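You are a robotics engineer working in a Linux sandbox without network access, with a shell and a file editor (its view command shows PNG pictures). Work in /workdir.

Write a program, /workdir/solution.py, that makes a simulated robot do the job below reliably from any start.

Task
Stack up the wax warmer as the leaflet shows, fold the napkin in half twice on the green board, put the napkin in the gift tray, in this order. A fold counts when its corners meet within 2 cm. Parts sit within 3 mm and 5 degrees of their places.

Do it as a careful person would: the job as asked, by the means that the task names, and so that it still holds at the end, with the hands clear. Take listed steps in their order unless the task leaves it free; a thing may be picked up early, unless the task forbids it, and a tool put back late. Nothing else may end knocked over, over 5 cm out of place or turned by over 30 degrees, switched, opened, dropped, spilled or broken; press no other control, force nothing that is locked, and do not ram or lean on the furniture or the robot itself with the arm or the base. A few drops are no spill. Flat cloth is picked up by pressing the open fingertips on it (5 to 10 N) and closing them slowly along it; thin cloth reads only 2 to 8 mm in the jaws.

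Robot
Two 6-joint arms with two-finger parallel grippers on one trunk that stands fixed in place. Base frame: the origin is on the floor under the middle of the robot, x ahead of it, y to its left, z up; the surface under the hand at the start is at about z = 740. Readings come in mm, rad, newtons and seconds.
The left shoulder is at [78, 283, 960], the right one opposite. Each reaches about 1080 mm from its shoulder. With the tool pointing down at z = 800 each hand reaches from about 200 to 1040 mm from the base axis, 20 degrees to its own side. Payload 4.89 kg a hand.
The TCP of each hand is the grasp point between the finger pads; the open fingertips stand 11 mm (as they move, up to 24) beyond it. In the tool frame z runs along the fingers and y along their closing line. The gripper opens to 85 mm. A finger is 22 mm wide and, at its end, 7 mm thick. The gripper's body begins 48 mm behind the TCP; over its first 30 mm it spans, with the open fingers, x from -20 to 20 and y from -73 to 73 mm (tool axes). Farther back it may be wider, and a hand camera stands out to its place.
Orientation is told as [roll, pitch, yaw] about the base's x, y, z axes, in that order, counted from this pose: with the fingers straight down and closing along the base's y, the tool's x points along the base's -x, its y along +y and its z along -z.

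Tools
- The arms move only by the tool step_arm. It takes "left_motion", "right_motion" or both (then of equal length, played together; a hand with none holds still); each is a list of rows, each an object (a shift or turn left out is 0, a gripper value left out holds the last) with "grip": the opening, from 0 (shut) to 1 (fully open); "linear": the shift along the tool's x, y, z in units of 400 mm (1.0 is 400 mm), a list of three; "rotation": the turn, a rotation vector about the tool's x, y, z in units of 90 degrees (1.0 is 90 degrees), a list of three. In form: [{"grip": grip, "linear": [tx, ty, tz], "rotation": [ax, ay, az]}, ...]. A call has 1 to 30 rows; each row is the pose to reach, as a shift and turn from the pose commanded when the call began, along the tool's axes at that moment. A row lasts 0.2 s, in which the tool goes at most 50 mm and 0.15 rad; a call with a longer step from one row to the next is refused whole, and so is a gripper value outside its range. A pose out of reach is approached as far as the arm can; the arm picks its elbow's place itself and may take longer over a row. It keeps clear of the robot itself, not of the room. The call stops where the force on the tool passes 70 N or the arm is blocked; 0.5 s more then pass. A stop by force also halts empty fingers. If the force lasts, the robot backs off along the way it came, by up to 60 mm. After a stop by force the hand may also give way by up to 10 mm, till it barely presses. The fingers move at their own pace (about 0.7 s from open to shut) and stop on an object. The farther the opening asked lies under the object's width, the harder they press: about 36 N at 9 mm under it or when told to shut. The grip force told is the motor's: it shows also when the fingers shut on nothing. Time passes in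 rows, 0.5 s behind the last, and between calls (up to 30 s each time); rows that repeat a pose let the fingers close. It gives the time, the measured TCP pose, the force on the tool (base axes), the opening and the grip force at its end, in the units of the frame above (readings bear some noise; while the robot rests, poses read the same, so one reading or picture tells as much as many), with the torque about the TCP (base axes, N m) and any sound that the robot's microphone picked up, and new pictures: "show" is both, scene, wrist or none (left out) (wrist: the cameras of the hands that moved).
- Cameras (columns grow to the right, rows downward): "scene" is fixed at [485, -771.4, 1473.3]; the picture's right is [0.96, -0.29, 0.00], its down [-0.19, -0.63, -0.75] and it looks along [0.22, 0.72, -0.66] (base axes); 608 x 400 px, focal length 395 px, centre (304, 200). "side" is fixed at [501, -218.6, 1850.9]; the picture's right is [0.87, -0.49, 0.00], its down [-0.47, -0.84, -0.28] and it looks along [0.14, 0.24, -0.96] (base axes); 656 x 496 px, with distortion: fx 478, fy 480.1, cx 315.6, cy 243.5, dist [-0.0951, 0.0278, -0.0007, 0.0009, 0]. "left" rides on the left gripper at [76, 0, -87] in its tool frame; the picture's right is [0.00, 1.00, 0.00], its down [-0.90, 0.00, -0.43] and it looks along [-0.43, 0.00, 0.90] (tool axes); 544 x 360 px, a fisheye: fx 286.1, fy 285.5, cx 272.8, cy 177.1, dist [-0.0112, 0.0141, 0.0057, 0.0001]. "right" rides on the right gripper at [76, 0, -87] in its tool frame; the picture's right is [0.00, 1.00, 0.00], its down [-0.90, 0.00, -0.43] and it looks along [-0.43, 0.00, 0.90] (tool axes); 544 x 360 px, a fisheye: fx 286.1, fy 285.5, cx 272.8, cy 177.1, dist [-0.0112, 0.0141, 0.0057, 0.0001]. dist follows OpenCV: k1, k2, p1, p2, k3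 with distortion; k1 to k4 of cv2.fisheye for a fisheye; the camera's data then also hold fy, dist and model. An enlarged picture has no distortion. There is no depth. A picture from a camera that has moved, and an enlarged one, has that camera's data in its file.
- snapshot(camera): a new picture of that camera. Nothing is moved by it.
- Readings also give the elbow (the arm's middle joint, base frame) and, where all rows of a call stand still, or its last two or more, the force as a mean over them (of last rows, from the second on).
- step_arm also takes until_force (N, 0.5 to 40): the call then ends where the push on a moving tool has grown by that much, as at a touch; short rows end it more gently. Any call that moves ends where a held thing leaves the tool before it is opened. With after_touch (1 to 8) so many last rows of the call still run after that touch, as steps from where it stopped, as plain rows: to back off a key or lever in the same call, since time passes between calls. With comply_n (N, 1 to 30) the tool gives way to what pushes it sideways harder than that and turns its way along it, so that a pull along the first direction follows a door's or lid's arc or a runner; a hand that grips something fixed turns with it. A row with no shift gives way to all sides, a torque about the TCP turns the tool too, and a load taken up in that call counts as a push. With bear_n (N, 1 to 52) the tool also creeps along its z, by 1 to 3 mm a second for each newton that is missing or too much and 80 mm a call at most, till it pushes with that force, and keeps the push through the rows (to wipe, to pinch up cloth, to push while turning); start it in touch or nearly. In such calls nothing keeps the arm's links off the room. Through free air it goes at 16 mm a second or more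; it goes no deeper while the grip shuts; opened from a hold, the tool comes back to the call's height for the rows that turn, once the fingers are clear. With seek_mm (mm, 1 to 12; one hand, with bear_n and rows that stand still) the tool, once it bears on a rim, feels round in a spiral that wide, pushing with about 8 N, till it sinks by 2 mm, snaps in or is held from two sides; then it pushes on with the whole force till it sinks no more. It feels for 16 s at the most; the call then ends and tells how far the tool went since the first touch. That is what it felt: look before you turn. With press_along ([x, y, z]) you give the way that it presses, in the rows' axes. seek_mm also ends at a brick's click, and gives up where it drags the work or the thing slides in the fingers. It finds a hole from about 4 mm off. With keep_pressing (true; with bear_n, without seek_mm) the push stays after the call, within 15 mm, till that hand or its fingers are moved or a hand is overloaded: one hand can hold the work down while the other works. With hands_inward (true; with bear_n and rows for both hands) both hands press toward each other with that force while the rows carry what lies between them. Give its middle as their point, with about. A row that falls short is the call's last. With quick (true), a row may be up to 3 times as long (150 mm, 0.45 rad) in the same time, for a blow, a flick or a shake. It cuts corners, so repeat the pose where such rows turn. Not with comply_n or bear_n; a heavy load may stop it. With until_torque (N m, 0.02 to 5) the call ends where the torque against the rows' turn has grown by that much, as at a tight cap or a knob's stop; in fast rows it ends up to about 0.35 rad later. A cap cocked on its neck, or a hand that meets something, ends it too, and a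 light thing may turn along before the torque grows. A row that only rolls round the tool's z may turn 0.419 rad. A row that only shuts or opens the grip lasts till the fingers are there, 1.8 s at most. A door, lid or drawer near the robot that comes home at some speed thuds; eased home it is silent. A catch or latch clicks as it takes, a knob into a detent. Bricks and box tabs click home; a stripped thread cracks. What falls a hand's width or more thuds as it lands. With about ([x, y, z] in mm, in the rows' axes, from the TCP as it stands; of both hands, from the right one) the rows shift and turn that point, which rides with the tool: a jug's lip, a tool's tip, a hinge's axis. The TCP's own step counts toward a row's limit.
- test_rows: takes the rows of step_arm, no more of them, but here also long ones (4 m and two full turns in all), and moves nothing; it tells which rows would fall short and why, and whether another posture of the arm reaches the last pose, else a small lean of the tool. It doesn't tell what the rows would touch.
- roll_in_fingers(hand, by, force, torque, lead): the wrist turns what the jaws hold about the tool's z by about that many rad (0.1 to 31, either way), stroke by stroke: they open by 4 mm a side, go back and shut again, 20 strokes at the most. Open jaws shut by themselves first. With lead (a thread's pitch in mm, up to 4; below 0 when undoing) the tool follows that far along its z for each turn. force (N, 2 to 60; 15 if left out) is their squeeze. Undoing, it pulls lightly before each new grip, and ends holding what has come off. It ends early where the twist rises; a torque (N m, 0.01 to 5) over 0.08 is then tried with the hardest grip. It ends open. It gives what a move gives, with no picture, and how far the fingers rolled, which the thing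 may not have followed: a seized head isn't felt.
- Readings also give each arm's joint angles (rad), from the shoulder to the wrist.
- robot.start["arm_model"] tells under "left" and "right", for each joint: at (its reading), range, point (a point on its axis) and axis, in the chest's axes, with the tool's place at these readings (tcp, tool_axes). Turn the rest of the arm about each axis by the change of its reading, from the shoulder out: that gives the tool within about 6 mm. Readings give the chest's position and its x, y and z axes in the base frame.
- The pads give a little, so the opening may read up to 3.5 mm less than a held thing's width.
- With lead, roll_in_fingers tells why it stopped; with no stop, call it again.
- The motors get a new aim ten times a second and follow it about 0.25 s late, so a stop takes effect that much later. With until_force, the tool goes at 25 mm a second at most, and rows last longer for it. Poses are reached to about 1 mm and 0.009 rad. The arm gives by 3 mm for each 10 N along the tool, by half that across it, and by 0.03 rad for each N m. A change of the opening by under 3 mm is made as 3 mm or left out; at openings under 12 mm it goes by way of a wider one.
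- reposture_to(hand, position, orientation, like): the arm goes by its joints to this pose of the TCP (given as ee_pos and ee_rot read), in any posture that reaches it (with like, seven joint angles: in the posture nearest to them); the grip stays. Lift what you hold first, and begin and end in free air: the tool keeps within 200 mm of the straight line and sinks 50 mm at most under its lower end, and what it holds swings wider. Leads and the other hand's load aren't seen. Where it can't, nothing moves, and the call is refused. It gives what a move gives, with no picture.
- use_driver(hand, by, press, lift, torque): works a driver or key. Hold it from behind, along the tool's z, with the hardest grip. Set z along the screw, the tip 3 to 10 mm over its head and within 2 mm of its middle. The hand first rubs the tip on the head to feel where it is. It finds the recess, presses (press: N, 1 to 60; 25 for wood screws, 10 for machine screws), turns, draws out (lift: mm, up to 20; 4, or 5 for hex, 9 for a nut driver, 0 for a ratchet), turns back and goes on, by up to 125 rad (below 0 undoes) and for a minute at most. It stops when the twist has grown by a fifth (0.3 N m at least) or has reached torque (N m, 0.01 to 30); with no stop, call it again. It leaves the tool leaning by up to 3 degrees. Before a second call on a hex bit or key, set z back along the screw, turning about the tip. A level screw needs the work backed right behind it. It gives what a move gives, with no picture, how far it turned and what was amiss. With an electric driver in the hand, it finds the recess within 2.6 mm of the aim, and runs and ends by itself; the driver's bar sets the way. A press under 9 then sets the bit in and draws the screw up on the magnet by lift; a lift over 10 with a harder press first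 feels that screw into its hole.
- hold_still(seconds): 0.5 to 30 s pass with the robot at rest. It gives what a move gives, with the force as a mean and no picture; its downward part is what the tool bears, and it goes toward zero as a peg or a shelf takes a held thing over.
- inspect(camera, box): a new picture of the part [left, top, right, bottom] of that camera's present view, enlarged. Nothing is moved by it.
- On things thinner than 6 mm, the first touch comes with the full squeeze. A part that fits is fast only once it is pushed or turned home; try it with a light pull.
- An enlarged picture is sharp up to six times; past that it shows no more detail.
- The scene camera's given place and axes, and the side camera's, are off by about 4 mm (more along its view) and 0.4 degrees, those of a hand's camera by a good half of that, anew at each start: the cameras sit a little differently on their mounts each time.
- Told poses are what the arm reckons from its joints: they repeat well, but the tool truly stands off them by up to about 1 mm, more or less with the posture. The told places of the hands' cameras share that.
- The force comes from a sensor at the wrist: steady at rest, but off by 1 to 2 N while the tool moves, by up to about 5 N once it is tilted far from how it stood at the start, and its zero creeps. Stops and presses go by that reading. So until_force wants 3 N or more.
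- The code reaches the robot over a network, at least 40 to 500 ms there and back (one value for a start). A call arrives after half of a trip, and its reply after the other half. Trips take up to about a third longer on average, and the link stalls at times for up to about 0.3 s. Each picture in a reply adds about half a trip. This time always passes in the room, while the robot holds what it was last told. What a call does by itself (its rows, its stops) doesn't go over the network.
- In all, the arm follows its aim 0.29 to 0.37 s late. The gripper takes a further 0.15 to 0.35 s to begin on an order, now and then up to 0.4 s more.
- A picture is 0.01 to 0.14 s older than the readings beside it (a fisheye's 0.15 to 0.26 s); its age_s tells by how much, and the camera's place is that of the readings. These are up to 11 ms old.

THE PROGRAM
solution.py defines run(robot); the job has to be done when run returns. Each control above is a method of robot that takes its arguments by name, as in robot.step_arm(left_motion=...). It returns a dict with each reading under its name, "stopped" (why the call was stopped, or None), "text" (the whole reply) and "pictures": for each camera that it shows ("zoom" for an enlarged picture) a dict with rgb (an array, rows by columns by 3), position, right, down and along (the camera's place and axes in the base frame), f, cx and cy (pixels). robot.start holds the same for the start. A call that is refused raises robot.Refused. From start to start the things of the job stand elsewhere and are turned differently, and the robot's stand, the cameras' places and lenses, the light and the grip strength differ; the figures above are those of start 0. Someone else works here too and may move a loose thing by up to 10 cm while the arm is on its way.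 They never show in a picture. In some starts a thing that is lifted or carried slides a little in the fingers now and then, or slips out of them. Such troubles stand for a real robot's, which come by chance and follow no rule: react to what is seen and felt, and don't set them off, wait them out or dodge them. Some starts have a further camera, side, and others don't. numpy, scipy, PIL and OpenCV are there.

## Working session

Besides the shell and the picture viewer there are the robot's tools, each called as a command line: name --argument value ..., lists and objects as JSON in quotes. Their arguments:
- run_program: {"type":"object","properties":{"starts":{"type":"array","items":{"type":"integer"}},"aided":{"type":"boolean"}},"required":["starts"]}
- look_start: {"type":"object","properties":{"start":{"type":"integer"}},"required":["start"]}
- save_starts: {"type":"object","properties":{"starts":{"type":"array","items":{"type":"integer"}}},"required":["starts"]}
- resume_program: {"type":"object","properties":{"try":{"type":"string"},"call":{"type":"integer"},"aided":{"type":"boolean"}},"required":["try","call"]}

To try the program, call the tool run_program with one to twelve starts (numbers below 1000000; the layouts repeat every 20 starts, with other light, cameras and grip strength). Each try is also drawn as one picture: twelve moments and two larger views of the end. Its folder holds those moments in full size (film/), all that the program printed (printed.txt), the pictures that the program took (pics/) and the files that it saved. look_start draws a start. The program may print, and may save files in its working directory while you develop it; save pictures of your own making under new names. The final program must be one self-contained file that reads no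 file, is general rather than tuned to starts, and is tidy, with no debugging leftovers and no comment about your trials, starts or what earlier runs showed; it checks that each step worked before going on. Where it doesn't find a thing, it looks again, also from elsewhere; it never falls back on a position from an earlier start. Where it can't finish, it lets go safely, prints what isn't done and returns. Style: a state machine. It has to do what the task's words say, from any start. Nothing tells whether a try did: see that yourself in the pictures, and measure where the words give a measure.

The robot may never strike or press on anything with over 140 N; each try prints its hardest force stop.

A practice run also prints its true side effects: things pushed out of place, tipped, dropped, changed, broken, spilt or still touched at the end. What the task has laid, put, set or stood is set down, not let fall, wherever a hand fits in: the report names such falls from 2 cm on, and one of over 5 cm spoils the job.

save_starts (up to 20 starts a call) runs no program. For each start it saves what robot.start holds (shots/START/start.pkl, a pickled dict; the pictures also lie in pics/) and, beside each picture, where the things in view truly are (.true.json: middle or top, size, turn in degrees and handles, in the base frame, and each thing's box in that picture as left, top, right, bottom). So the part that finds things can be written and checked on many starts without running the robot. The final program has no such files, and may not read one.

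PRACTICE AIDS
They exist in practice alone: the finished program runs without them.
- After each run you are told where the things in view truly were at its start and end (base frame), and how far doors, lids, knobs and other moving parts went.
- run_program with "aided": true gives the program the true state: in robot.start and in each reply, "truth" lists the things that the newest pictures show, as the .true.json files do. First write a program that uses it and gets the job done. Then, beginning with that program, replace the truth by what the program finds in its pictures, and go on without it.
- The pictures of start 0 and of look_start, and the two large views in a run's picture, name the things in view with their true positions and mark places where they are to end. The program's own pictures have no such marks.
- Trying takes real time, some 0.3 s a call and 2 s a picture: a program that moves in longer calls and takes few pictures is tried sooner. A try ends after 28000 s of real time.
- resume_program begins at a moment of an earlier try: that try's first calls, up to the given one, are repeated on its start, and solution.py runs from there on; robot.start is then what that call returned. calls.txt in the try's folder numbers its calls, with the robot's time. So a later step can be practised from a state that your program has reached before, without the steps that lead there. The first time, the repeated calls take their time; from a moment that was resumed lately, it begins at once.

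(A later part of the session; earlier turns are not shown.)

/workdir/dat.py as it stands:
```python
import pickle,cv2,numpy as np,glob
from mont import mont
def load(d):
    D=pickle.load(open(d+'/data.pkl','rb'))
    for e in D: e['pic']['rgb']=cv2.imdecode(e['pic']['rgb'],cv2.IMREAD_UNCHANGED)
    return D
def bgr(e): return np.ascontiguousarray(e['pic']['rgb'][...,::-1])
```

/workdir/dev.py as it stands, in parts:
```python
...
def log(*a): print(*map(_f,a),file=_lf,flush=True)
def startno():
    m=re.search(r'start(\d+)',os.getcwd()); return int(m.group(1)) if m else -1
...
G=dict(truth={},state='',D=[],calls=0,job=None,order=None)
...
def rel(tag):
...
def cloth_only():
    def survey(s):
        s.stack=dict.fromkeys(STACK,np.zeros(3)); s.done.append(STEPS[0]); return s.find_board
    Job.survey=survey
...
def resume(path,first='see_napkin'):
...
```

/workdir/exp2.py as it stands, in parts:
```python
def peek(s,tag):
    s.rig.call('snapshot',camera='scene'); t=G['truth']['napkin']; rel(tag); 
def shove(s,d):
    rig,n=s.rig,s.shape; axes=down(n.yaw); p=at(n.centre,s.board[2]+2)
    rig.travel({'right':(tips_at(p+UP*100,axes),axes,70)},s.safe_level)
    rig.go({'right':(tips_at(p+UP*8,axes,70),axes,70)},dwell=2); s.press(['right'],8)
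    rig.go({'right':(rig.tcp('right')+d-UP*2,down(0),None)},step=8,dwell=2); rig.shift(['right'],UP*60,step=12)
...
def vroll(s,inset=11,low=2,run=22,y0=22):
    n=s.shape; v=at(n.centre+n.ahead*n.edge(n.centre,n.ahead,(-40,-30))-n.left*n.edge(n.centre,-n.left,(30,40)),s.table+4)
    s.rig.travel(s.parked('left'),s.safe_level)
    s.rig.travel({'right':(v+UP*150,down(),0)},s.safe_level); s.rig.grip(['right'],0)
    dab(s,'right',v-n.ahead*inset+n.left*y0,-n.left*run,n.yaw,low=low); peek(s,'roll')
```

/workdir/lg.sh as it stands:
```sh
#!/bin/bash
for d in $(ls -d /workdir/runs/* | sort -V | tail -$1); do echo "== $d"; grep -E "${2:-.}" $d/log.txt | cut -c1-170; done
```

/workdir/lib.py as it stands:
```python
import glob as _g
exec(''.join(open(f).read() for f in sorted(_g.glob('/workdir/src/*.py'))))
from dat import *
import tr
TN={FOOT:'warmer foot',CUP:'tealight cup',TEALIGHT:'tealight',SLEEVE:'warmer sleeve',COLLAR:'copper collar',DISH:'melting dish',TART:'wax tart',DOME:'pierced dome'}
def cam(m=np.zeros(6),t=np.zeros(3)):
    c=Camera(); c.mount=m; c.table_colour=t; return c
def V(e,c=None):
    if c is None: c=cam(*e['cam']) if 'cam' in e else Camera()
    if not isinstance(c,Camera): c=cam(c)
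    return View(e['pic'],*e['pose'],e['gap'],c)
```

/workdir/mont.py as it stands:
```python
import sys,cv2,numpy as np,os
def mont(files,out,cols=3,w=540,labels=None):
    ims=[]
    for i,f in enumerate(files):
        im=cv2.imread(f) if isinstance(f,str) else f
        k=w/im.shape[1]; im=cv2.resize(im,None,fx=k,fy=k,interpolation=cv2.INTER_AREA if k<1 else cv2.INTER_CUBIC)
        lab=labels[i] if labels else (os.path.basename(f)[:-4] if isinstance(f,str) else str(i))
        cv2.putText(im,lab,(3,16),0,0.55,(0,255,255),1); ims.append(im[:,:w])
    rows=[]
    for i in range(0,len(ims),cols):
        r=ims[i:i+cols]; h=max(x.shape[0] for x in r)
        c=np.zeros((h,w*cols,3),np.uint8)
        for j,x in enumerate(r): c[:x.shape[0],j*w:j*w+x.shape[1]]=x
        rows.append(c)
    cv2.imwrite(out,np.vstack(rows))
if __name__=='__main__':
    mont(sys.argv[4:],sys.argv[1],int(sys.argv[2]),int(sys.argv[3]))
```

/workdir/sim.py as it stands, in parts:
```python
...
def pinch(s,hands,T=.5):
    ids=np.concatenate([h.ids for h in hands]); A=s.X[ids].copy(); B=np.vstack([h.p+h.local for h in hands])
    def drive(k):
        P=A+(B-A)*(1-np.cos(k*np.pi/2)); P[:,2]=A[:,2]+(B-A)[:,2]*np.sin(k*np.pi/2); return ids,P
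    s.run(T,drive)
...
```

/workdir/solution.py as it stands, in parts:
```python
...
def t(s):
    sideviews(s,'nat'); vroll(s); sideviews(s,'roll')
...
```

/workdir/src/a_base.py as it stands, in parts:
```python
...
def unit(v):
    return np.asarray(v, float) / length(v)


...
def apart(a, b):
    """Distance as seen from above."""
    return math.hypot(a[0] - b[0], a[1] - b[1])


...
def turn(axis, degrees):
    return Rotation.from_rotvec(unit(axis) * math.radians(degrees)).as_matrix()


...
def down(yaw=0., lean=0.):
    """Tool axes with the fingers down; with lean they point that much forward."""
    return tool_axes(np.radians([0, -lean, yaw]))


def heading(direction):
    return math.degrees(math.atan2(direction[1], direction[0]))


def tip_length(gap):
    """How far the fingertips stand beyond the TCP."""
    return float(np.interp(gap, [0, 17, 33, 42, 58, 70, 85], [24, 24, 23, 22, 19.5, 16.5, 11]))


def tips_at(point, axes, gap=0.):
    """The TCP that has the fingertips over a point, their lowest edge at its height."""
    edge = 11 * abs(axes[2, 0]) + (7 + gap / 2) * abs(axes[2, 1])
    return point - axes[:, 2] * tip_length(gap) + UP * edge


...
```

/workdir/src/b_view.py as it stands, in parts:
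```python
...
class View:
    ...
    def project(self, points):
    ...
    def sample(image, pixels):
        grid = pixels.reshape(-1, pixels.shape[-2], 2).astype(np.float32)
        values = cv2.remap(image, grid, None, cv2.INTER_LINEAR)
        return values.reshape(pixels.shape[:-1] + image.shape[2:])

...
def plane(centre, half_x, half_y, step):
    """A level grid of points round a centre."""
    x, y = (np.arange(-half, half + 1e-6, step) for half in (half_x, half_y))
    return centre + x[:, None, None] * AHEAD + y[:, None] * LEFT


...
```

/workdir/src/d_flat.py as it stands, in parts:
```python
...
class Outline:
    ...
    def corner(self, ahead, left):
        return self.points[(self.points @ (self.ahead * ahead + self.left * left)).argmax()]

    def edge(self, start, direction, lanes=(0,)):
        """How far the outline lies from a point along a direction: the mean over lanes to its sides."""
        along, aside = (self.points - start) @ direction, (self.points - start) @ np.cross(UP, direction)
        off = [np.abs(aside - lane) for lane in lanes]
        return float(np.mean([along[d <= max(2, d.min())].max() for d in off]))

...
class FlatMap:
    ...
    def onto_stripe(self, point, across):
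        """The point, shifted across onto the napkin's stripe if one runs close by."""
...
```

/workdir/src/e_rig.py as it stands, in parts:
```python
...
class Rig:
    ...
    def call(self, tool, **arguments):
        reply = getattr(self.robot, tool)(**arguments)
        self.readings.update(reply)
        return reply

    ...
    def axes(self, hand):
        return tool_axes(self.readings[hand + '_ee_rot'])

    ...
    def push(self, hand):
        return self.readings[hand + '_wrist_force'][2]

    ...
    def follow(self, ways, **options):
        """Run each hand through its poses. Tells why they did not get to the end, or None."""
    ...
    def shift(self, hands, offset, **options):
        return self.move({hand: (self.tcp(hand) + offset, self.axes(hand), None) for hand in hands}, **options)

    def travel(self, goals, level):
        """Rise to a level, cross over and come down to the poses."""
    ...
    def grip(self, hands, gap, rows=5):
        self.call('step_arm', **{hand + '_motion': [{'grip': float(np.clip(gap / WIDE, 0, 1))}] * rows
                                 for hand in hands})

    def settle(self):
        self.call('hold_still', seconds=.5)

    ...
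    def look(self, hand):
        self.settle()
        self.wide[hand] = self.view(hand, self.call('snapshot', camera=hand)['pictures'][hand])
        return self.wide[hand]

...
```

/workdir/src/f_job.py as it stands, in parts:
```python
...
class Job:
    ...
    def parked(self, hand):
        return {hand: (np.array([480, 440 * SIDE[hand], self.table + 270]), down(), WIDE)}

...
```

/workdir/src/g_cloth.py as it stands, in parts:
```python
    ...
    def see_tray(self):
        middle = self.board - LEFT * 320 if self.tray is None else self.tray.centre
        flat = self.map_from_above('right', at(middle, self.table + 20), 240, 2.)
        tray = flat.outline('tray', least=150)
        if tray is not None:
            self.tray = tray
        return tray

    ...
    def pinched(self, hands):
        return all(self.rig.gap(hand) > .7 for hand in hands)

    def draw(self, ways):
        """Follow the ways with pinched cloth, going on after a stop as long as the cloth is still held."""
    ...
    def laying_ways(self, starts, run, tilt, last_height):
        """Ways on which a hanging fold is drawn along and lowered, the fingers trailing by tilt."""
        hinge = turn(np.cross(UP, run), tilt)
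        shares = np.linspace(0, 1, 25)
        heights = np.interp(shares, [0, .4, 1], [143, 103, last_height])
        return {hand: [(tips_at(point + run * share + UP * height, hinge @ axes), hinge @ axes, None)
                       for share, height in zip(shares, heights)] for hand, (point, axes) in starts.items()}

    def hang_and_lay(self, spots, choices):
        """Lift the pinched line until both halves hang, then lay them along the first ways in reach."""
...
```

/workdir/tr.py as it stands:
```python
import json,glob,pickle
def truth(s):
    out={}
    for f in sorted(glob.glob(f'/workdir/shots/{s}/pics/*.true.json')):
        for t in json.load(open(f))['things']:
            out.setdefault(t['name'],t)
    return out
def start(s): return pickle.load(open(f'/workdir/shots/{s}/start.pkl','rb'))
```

View /workdir/view/m.png

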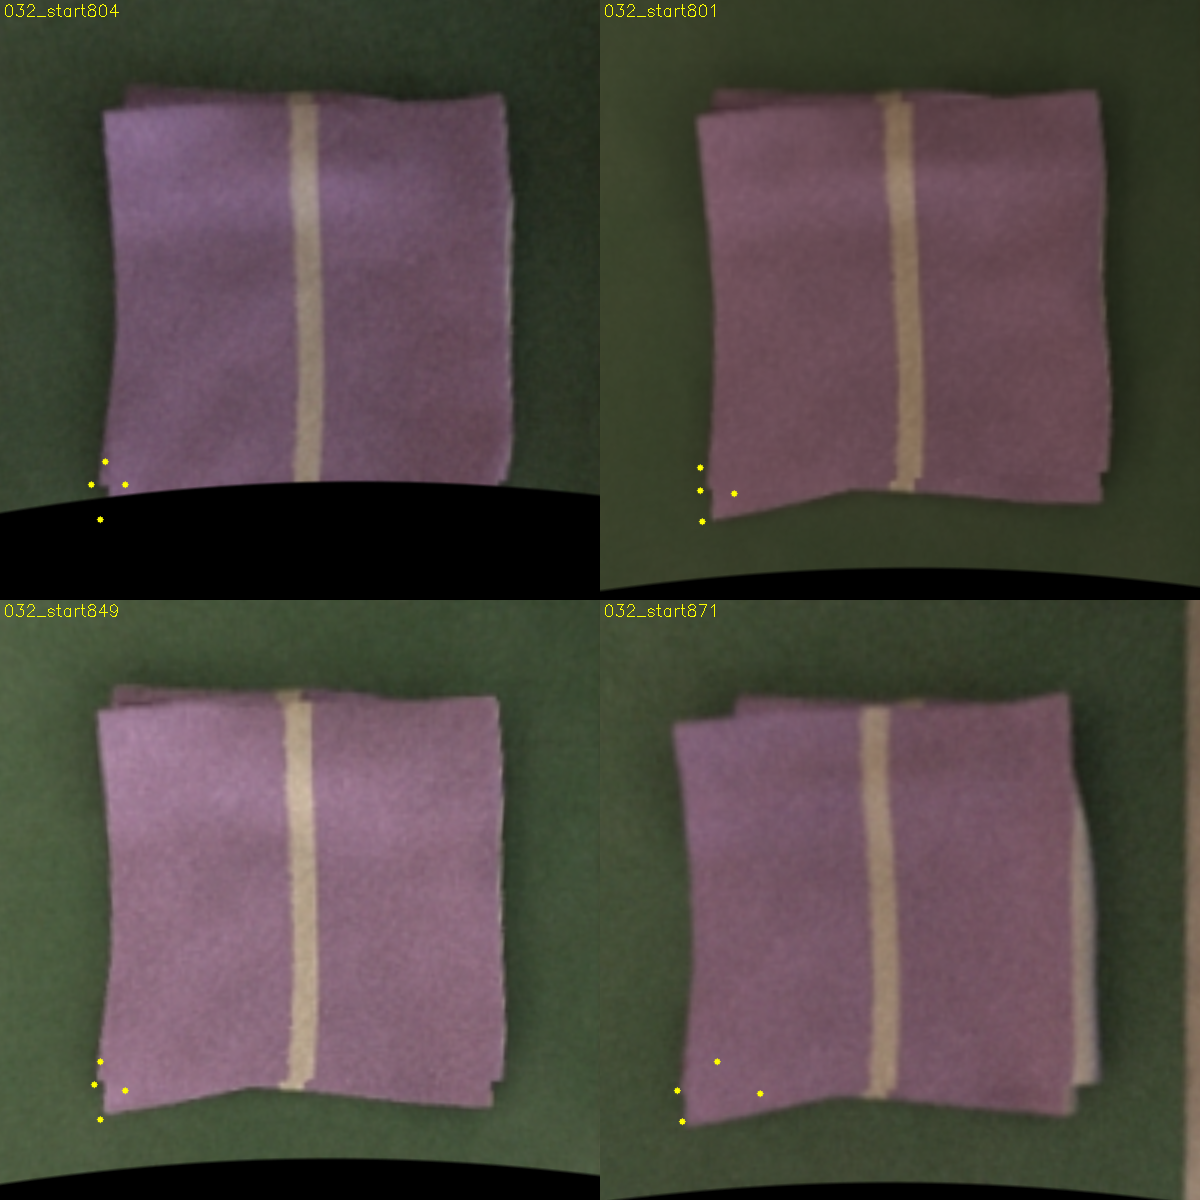

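```bash
cd /workdir && cat > t16.py <<'EOF'
from lib import *
import pickle
from mont import mont
ims=[];lab=[]
for run in ['032_start804','032_start849']:
    D=pickle.load(open('runs/%s/data.pkl'%run,'rb'))
    E=[e for e in D if e['tag']=='see_napkin']
    ext=[np.ptp(np.array(e['truth']['napkin']['own_corners'],float)[:,0]) for e in E]
    k=[i for i,x in enumerate(ext) if x<100][0]
    for i in (k-2,k):
        acc=0;n=0
        for e in E[i:i+2]:
            e=dict(e); e['pic']=dict(e['pic']); e['pic']['rgb']=cv2.imdecode(e['pic']['rgb'],1) if e['pic']['rgb'].ndim<3 else e['pic']['rgb']
            v=V(e); t=e['truth']['napkin']; c=at(t['centre'],746)
            g=plane(c,180,180,.6)[::-1,::-1]; px=v.project(g); ok=(v.sample(v.free,px)>0)[...,None]; acc=acc+ok*v.sample(v.picture['rgb'],px)[...,::-1].astype(float); n=n+ok
        im=(acc/np.maximum(n,1)).astype(np.uint8)
        for q in t['own_corners']: cv2.circle(im,(int((c[1]+180-q[1])/.6),int((c[0]+180-q[0])/.6)),3,(0,255,255),-1)
        ims.append(im); lab.append(run)
mont(ims,'view/m.png',2,600,lab)
EOF
python t16.py
```

```text
(no output)
```

View /workdir/view/m.png

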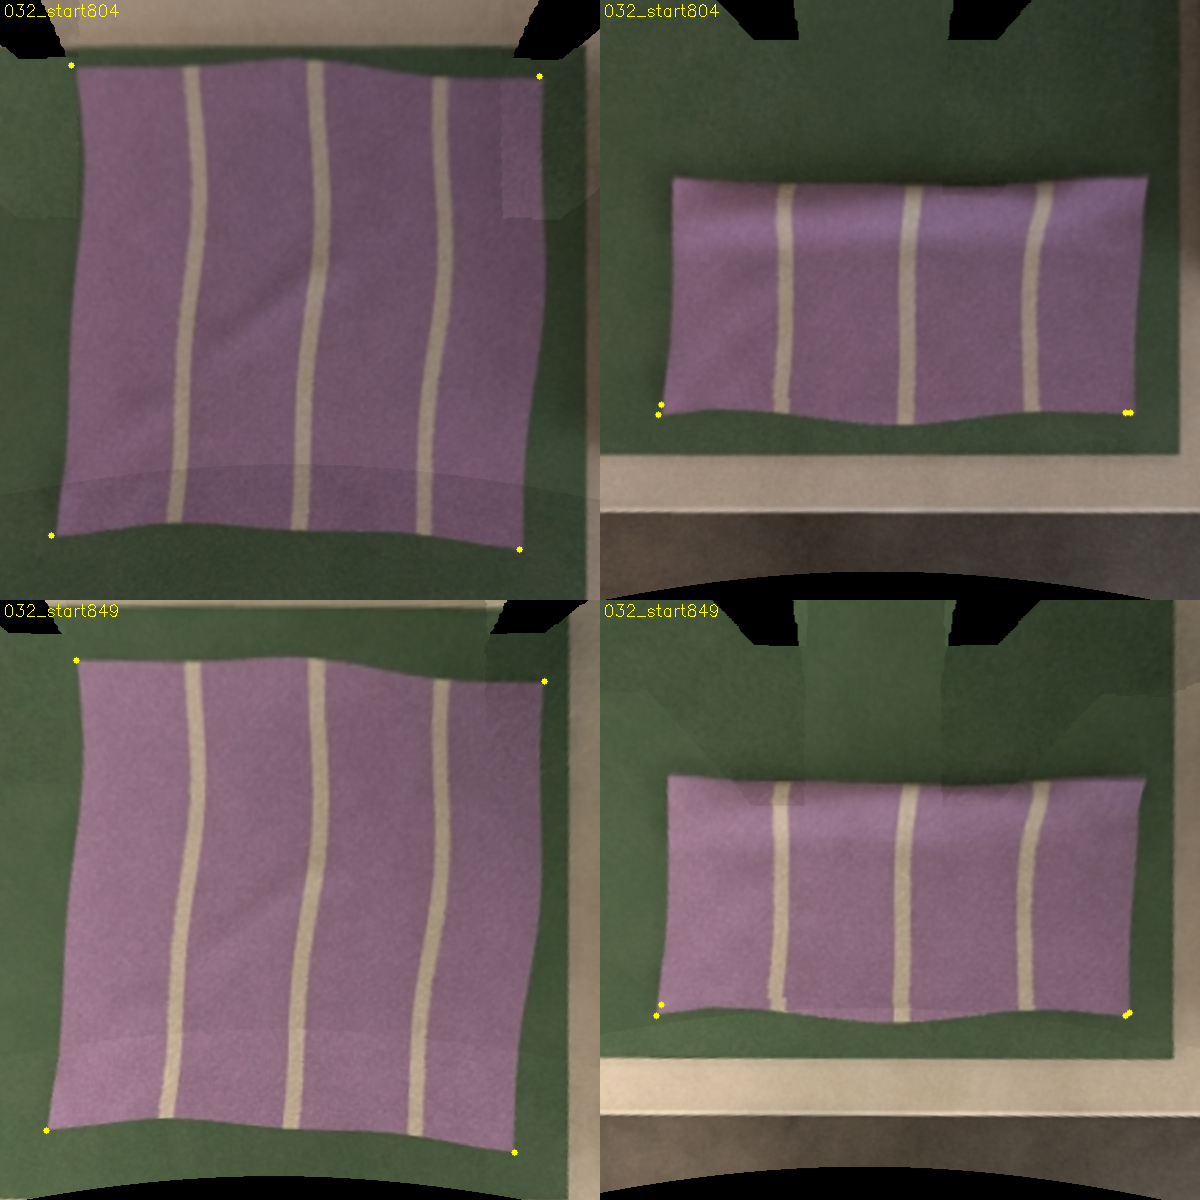

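```bash
cd /workdir && cat >> exp2.py <<'EOF'
def scoop(s,th=50,opening=30,depth=22,xo=0,comp=0):
    rig,n=s.rig,s.shape; axes=turn(n.ahead,th)@down(n.yaw); c=n.centre+n.ahead*xo
    e=at(c-n.left*n.edge(c,-n.left,(-10,0,10)),s.board[2])
    def pose(d,h): return {'right':(tips_at(e+n.left*(d+opening/2*math.cos(math.radians(th)))+UP*h,axes,opening),axes,opening)}
    rig.travel(pose(-16,90),s.safe_level); rig.go(pose(-16,8),dwell=2)
    t=rig.shift(['right'],-UP*14,step=3,until_force=3); rig.settle(); h=rig.tcp('right')[2]-pose(0,0)['right'][0][2]; log('   touch',h,rig.push('right'))
    h+=rig.push('right')*.25+.6
    rig.go(pose(-16,h),dwell=1); rig.go(pose(depth,h),step=5,dwell=2); log('   in',rig.push('right'))
    if comp: 
        rig.follow({'right':[(rig.tcp('right')-axes[:,1]*(opening-g)/2*comp,axes,g) for g in [*np.arange(opening-4,11,-4),6,0,0,0]]})
    else: rig.follow({'right':[(rig.tcp('right'),axes,g) for g in [*np.arange(opening-4,11,-4),6,0,0,0]]})
    rig.grip(['right'],0,rows=5); log('GAP',th,opening,depth,comp,'->',rig.gap('right'),'f',rig.push('right'))
    return s.pinched(['right'])
def trial2(s):
    if not TR: return None
    s.rig.travel(s.parked('left'),s.safe_level); rig=s.rig
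    if s.shape.centre[1]<s.board[1]+20:
        shove(s,at((s.board[0]-20-s.shape.centre[0],s.board[1]+70-s.shape.centre[1]),0)); return s.see_napkin
    T=TR.pop(0)
    if T.pop('roll',0): vroll(s); TR.insert(0,T); return s.see_napkin
    ok=scoop(s,**T)
    if ok:
        p=rig.tcp('right'); a=rig.axes('right'); peek(s,'pinch'); rig.look('right')
        rig.go({'right':(p+(0,-40,38),a,None)},step=9); rig.go({'right':(p+(0,-70,38),a,None)},step=9); log('   gap up',rig.gap('right'))
        rig.look('right'); peek(s,'up')
        a=turn(AHEAD,-15)@a
        rig.go({'right':(p+(0,-105,8),a,None)},step=9)
    rig.grip(['right'],24); rig.shift(['right'],-rig.axes('right')[:,2]*40,step=8); s.napkin=s.napkin-LEFT*100*ok
    return s.see_napkin
EOF
cat > solution.py <<'EOF'
import glob
exec(''.join(open(f).read() for f in sorted(glob.glob('/workdir/src/*.py'))))
exec(open('/workdir/dev.py').read())
exec(open('/workdir/exp2.py').read())
Job.MOST_VISITS=60
TR=[dict(),dict(roll=1),dict(roll=1,comp=.7),dict(roll=1,th=40)]
Job.to_tray=trial2
resume('/workdir/runs/032_start804/state105.pkl')
EOF
```

```text
(no output)
```

resume_program --try "032_start804" --call 105 --aided true

```text
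start 804: the program ran to its end; ended at 773 s after 281 calls; force stops 0; side effects: none; picture: runs/038_start804/film.png
truly, at the start (base frame, mm): warmer foot middle [710.0, 198.0, 750.0], turned -101.0 degrees; tealight cup middle [586.0, 279.0, 749.0], turned 157.0 degrees; tealight middle [853.0, 237.0, 756.0], turned 144.0 degrees; warmer sleeve middle [808.0, 434.0, 775.0], turned -10.0 degrees; copper collar middle [771.0, 308.0, 749.0], turned -12.0 degrees; melting dish middle [863.0, 341.0, 750.0], turned 36.0 degrees; wax tart middle [526.0, 217.0, 748.0], turned 88.0 degrees; pierced dome middle [598.0, 404.0, 760.0], turned 116.0 degrees; napkin middle [735.0, -79.0, 744.0], its own corners [[593.0, 70.0, 745.0], [585.0, -211.0, 745.0], [869.0, -223.0, 745.0], [876.0, 58.0, 745.0]], 100% lying open; green board top [710.0, -70.0, 744.0], turned -90.0 degrees; gift tray top [743.0, -371.0, 745.0], turned -91.0 degrees; gift tray middle [743.0, -371.0, 751.0], turned -91.0 degrees; wax tablet middle [705.0, 670.0, 789.0], turned -82.0 degrees; folded class t-shirt middle [752.0, 677.0, 771.0], turned -89.0 degrees; folded class t-shirt middle [744.0, 669.0, 750.0], turned -91.0 degrees
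truly, at the end (base frame, mm): warmer foot middle [710.0, 198.0, 750.0], turned -101.0 degrees; tealight cup middle [586.0, 279.0, 749.0], turned 157.0 degrees; tealight middle [853.0, 237.0, 756.0], turned 144.0 degrees; warmer sleeve middle [808.0, 434.0, 775.0], turned -10.0 degrees; copper collar middle [771.0, 308.0, 749.0], turned -12.0 degrees; melting dish middle [863.0, 341.0, 750.0], turned 36.0 degrees; wax tart middle [526.0, 217.0, 748.0], turned 88.0 degrees; pierced dome middle [598.0, 404.0, 760.0], turned 116.0 degrees; napkin middle [701.0, -100.0, 747.0], its own corners [[606.0, -53.0, 745.0], [638.0, -34.0, 745.0], [645.0, -28.0, 745.0], [639.0, -26.0, 747.0]], 30% lying open; green board top [710.0, -70.0, 744.0], turned -90.0 degrees; gift tray top [743.0, -371.0, 745.0], turned -91.0 degrees; gift tray middle [743.0, -371.0, 751.0], turned -91.0 degrees; wax tablet middle [705.0, 670.0, 789.0], turned -82.0 degrees; folded class t-shirt middle [752.0, 677.0, 771.0], turned -89.0 degrees; folded class t-shirt middle [744.0, 669.0, 750.0], turned -91.0 degrees
Done: stack the wax warmer
Done: fold the napkin twice
NOT DONE: put the napkin in the gift tray
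```

```bash
cd /workdir && ./lg.sh 1 "GAP|touch|   in|REL|gap up|Error|SHORT" | uniq; ls runs/038*/pics/*right.png
```

```text
== /workdir/runs/038_start804
REL see (-12,-3) (8,-5) (0,-12) max 20
REL see (-12,-3) (8,-5) (0,-13) max 20
   touch -0.76 -1.30
   in -1.80
GAP 50 30 22 0 -> 2.40 f -1.30
REL pinch (-12,-4) (7,-6) (0,-13) max 19
   gap up 2.40
REL up (-12,-3) (8,-5) (0,-12) max 20
REL see (-12,-3) (8,-5) (1,-12) max 20
REL see (-12,-3) (7,-5) (0,-12) max 19
REL roll (-12,-2) (5,-2) (-3,-8) max 17
REL see (-12,-2) (5,-2) (-3,-8) max 17
   touch -0.46 0.00
   in -1.20
GAP 50 30 22 0 -> 2.40 f -0.60
REL pinch (-12,-2) (5,-2) (-2,-8) max 17
   gap up 2.40
REL up (-12,-2) (5,-2) (-2,-7) max 17
REL see (-12,-2) (5,-2) (-2,-7) max 17
REL see (-12,-3) (5,-2) (-2,-8) max 17
REL roll (-12,-2) (5,-1) (-2,-7) max 17
REL see (-12,-2) (5,-1) (-2,-7) max 17
   touch -0.56 0.20
   in -0.50
GAP 50 30 22 0.70 -> 2.40 f 2.00
REL pinch (-26,-19) (5,-2) (-2,-8) max 35
   gap up 2.40
REL up (-28,-21) (5,-1) (-1,-7) max 39
REL see (-28,-20) (5,-1) (-2,-7) max 38
REL see (-29,-20) (5,-1) (-2,-7) max 39
REL roll (-29,-20) (5,-1) (-2,-7) max 39
REL see (-29,-20) (5,-1) (-2,-7) max 39
   touch -1.30 0.80
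   in 0.90
GAP 40 30 22 0 -> 2.40 f 0.40
REL pinch (-29,-22) (5,-2) (-2,-7) max 39
   gap up 2.40
REL up (-32,-27) (5,-1) (-1,-7) max 45
REL see (-33,-27) (6,-2) (-1,-8) max 46
runs/038_start804/pics/184_right.png
runs/038_start804/pics/188_right.png
runs/038_start804/pics/262_right.png
runs/038_start804/pics/266_right.png
runs/038_start804/pics/338_right.png
runs/038_start804/pics/342_right.png
runs/038_start804/pics/414_right.png
runs/038_start804/pics/418_right.png
```

```bash
cd /workdir && P=runs/038_start804/pics; python mont.py view/m.png 2 544 $P/184_right.png $P/188_right.png $P/262_right.png $P/338_right.png
```

```text
(no output)
```

View /workdir/view/m.png

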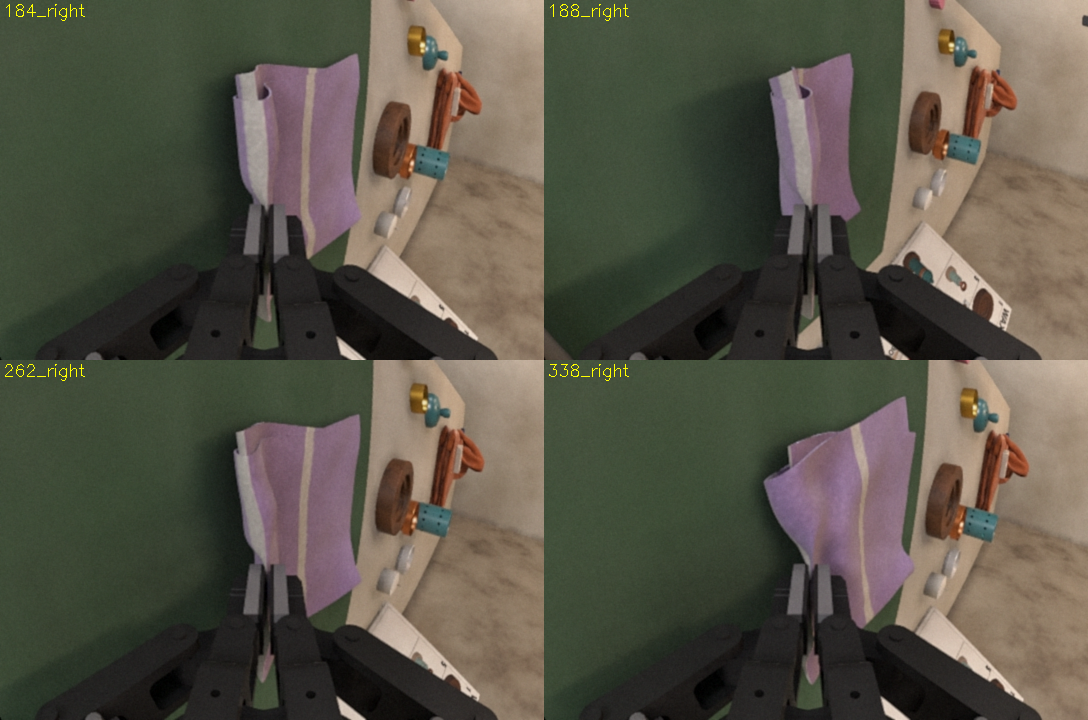

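```bash
cd /workdir && cat > exp3.py <<'EOF'
V_=startno()//20%len(VARIANTS)
P=dict(par=1,tilt=30,run=190,last=10,op=42,ci=12,ei=19,roll=1,sop=30,th=50,depth=22,t1=30,rlow=2,rrun=22,rin=11)
P.update(VARIANTS[V_]); log('VAR',V_,VARIANTS[V_])
def peek(s,tag):
    s.rig.call('snapshot',camera='scene'); t=G['truth']['napkin']; rel(tag)
def first_fold(self):
    napkin, level, par = self.shape, self.board[2] + 1, P['par']
    middles = {hand: at(napkin.corner(1, SIDE[hand]) + napkin.corner(-1, SIDE[hand]), 2 * level) / 2 for hand in HANDS}
    across = unit(middles['left'] - middles['right'])
    spots = {hand: (middle + across * SIDE[hand] * (napkin.edge(middle, across * SIDE[hand]) - 17), down(heading(across))) for hand, middle in middles.items()}
    self.rig.travel({hand: (tips_at(point + UP * 130, axes), axes, None) for hand, (point, axes) in spots.items()}, self.safe_level)
    if self.pinch(spots, 40):
        half = apart(spots['left'][0], spots['right'][0]) / 2
        x=np.clip(480, self.board[0] - 180, self.board[0] - 100) if par>0 else np.clip(510, self.board[0] - 150, self.board[0] - 70)+150
        middle = at((x, self.board[1] - 15), level)
        starts = {hand: (middle + LEFT * SIDE[hand] * half, down(90)) for hand in HANDS}
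        self.hang_and_lay(spots, [self.laying_ways(starts, AHEAD * 150*par, tilt, 7) for tilt in range(P['t1'], -1, -5)])
        self.napkin = middle + AHEAD * 85*par
    return self.see_napkin
def second_fold(self):
    rig, strip, level = self.rig, self.shape, self.board[2] + 3
    spots = {}
    fi,ni=(P['ci'],P['ei']) if P['par']>0 else (P['ei'],P['ci'])
    for hand, end, inset, lean in (('right', 1, fi, -4), ('left', -1, ni, 24)):
        outward = strip.ahead * end
        inside = self.flat.onto_stripe(strip.centre + outward * (strip.size[0] / 2 - 20), strip.left)
        point = inside + outward * (strip.edge(inside, outward, (-20, 20)) - inset)
        spots[hand] = (at(point, level), down(strip.yaw, lean))
    above = {hand: (tips_at(point + UP * 110, axes), axes, None) for hand, (point, axes) in spots.items()}
    rig.travel({**above, 'left': (above['left'][0] + LEFT * 200 + UP * 60, *above['left'][1:])}, self.safe_level)
    rig.go(above)
    if self.pinch(spots, P['op']):
        half = apart(spots['left'][0], spots['right'][0]) / 2
        fold_y = self.tray.centre[1]+250
        choices = []
        for x in np.linspace(np.clip(self.tray.centre[0], self.board[0] - 85, self.board[0] + 85), self.board[0] - 85, 12):
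            starts = {'right': (at((x + half, fold_y + P['run']), level - 2), down(0, -4)), 'left': (at((x - half, fold_y + P['run']), level - 2), down(0, 24))}
            choices.append(self.laying_ways(starts, LEFT * -P['run'],P['tilt'],P['last']))
        self.hang_and_lay(spots, choices)
        self.napkin = (rig.tcp('left') + rig.tcp('right')) / 2 + LEFT * 80
        rig.go({'right': (rig.tcp('right') + (0, -150, 100), down(), None), 'left': (rig.tcp('left') + UP * 100, down(), None)})
    return self.see_napkin
def even_corner(s):
    rig,n=s.rig,s.shape; peek(s,'lay'); out=n.ahead*P['par']
    Job.to_tray=to_tray
    if not P['roll']: return s.to_tray
    v=at(n.centre+out*n.edge(n.centre,out,np.array((-40,-30))*P['par'])-n.left*n.edge(n.centre,-n.left,np.array((30,40))*P['par']),s.table+4)
    rig.travel(s.parked('left'),s.safe_level); axes=down(n.yaw); point=v-out*P['rin']+n.left*22
    rig.travel({'right':(tips_at(point+UP*90,axes),axes,0)},s.safe_level); rig.grip(['right'],0)
    rig.go({'right':(tips_at(point+UP*35,axes),axes,0)})
    rig.follow({'right':[(tips_at(point-n.left*P['rrun']*k+UP*(35+(P['rlow']-35)*k),axes),axes,None) for k in np.r_[np.linspace(0,1,12),1,1]]})
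    rig.shift(['right'],UP*45,step=8); peek(s,'roll'); rig.grip(['right'],WIDE)
    return s.see_napkin
def to_tray(s):
    rig,n=s.rig,s.shape; th,opening=P['th'],P['sop']
    rig.travel(s.parked('left'),s.safe_level)
    if not s.see_tray(): return s.to_tray
    axes=turn(n.ahead,th)@down(n.yaw)
    e=at(n.centre-n.left*n.edge(n.centre,-n.left,(-10,0,10)),s.board[2])
    def pose(d,h): return {'right':(tips_at(e+n.left*(d+opening/2*math.cos(math.radians(th)))+UP*h,axes,opening),axes,opening)}
    rig.travel(pose(-16,90),s.safe_level); rig.go(pose(-16,8),dwell=2); f0=rig.push('right')
    rig.shift(['right'],-UP*14,step=3,until_force=3); rig.settle(); h=rig.tcp('right')[2]-pose(0,0)['right'][0][2]; log('   touch',h,rig.push('right')-f0)
    h+=.6
    rig.go(pose(-16,h),dwell=1); rig.go(pose(P['depth'],h),step=5,dwell=2)
    rig.follow({'right':[(rig.tcp('right'),axes,g) for g in [*np.arange(opening-4,11,-4),6,0,0,0]]})
    rig.grip(['right'],0,rows=5); log('GAP',rig.gap('right')); peek(s,'xgrip'); rig.look('right')
    if not s.pinched(['right']):
        rig.grip(['right'],24); rig.shift(['right'],-rig.axes('right')[:,2]*40,step=8); return s.see_napkin
    grip=rig.tcp('right')+axes[:,2]*tip_length(0); goal=at(s.tray.centre-s.tray.left*62,s.table+5+20)
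    distance=apart(grip,goal); way=[]
    for share in np.linspace(0,1,int(distance/9)+1)[1:]:
        z=np.interp(share*distance,[0,40,distance-60,distance],[grip[2],s.table+56,s.table+56,goal[2]])
        yaw=n.yaw+(s.tray.yaw-n.yaw)*share; a=turn(UP,yaw)@turn(AHEAD,th+(35-th)*share)@down()
        way.append((at(grip+(goal-grip)*(min(1,2*share),share,0),z)-a[:,2]*tip_length(0),a,None))
    s.draw({'right':way}); log('GAP',rig.gap('right'))
    rig.grip(['right'],22); rig.shift(['right'],-rig.axes('right')[:,2]*50,step=8)
    return s.check_tray
for f in (first_fold,second_fold): setattr(Job,f.__name__,f)
Job.to_tray=even_corner
EOF
cat > solution.py <<'EOF'
import glob
exec(''.join(open(f).read() for f in sorted(glob.glob('/workdir/src/*.py'))))
exec(open('/workdir/dev.py').read())
VARIANTS=[dict(par=-1,ci=15,ei=20),dict(par=1,sop=42),dict(par=-1,ci=15,ei=20,sop=42),dict(par=-1,ci=20,ei=16)]
exec(open('/workdir/exp3.py').read())
cloth_only()
EOF
```

```text
(no output)
```

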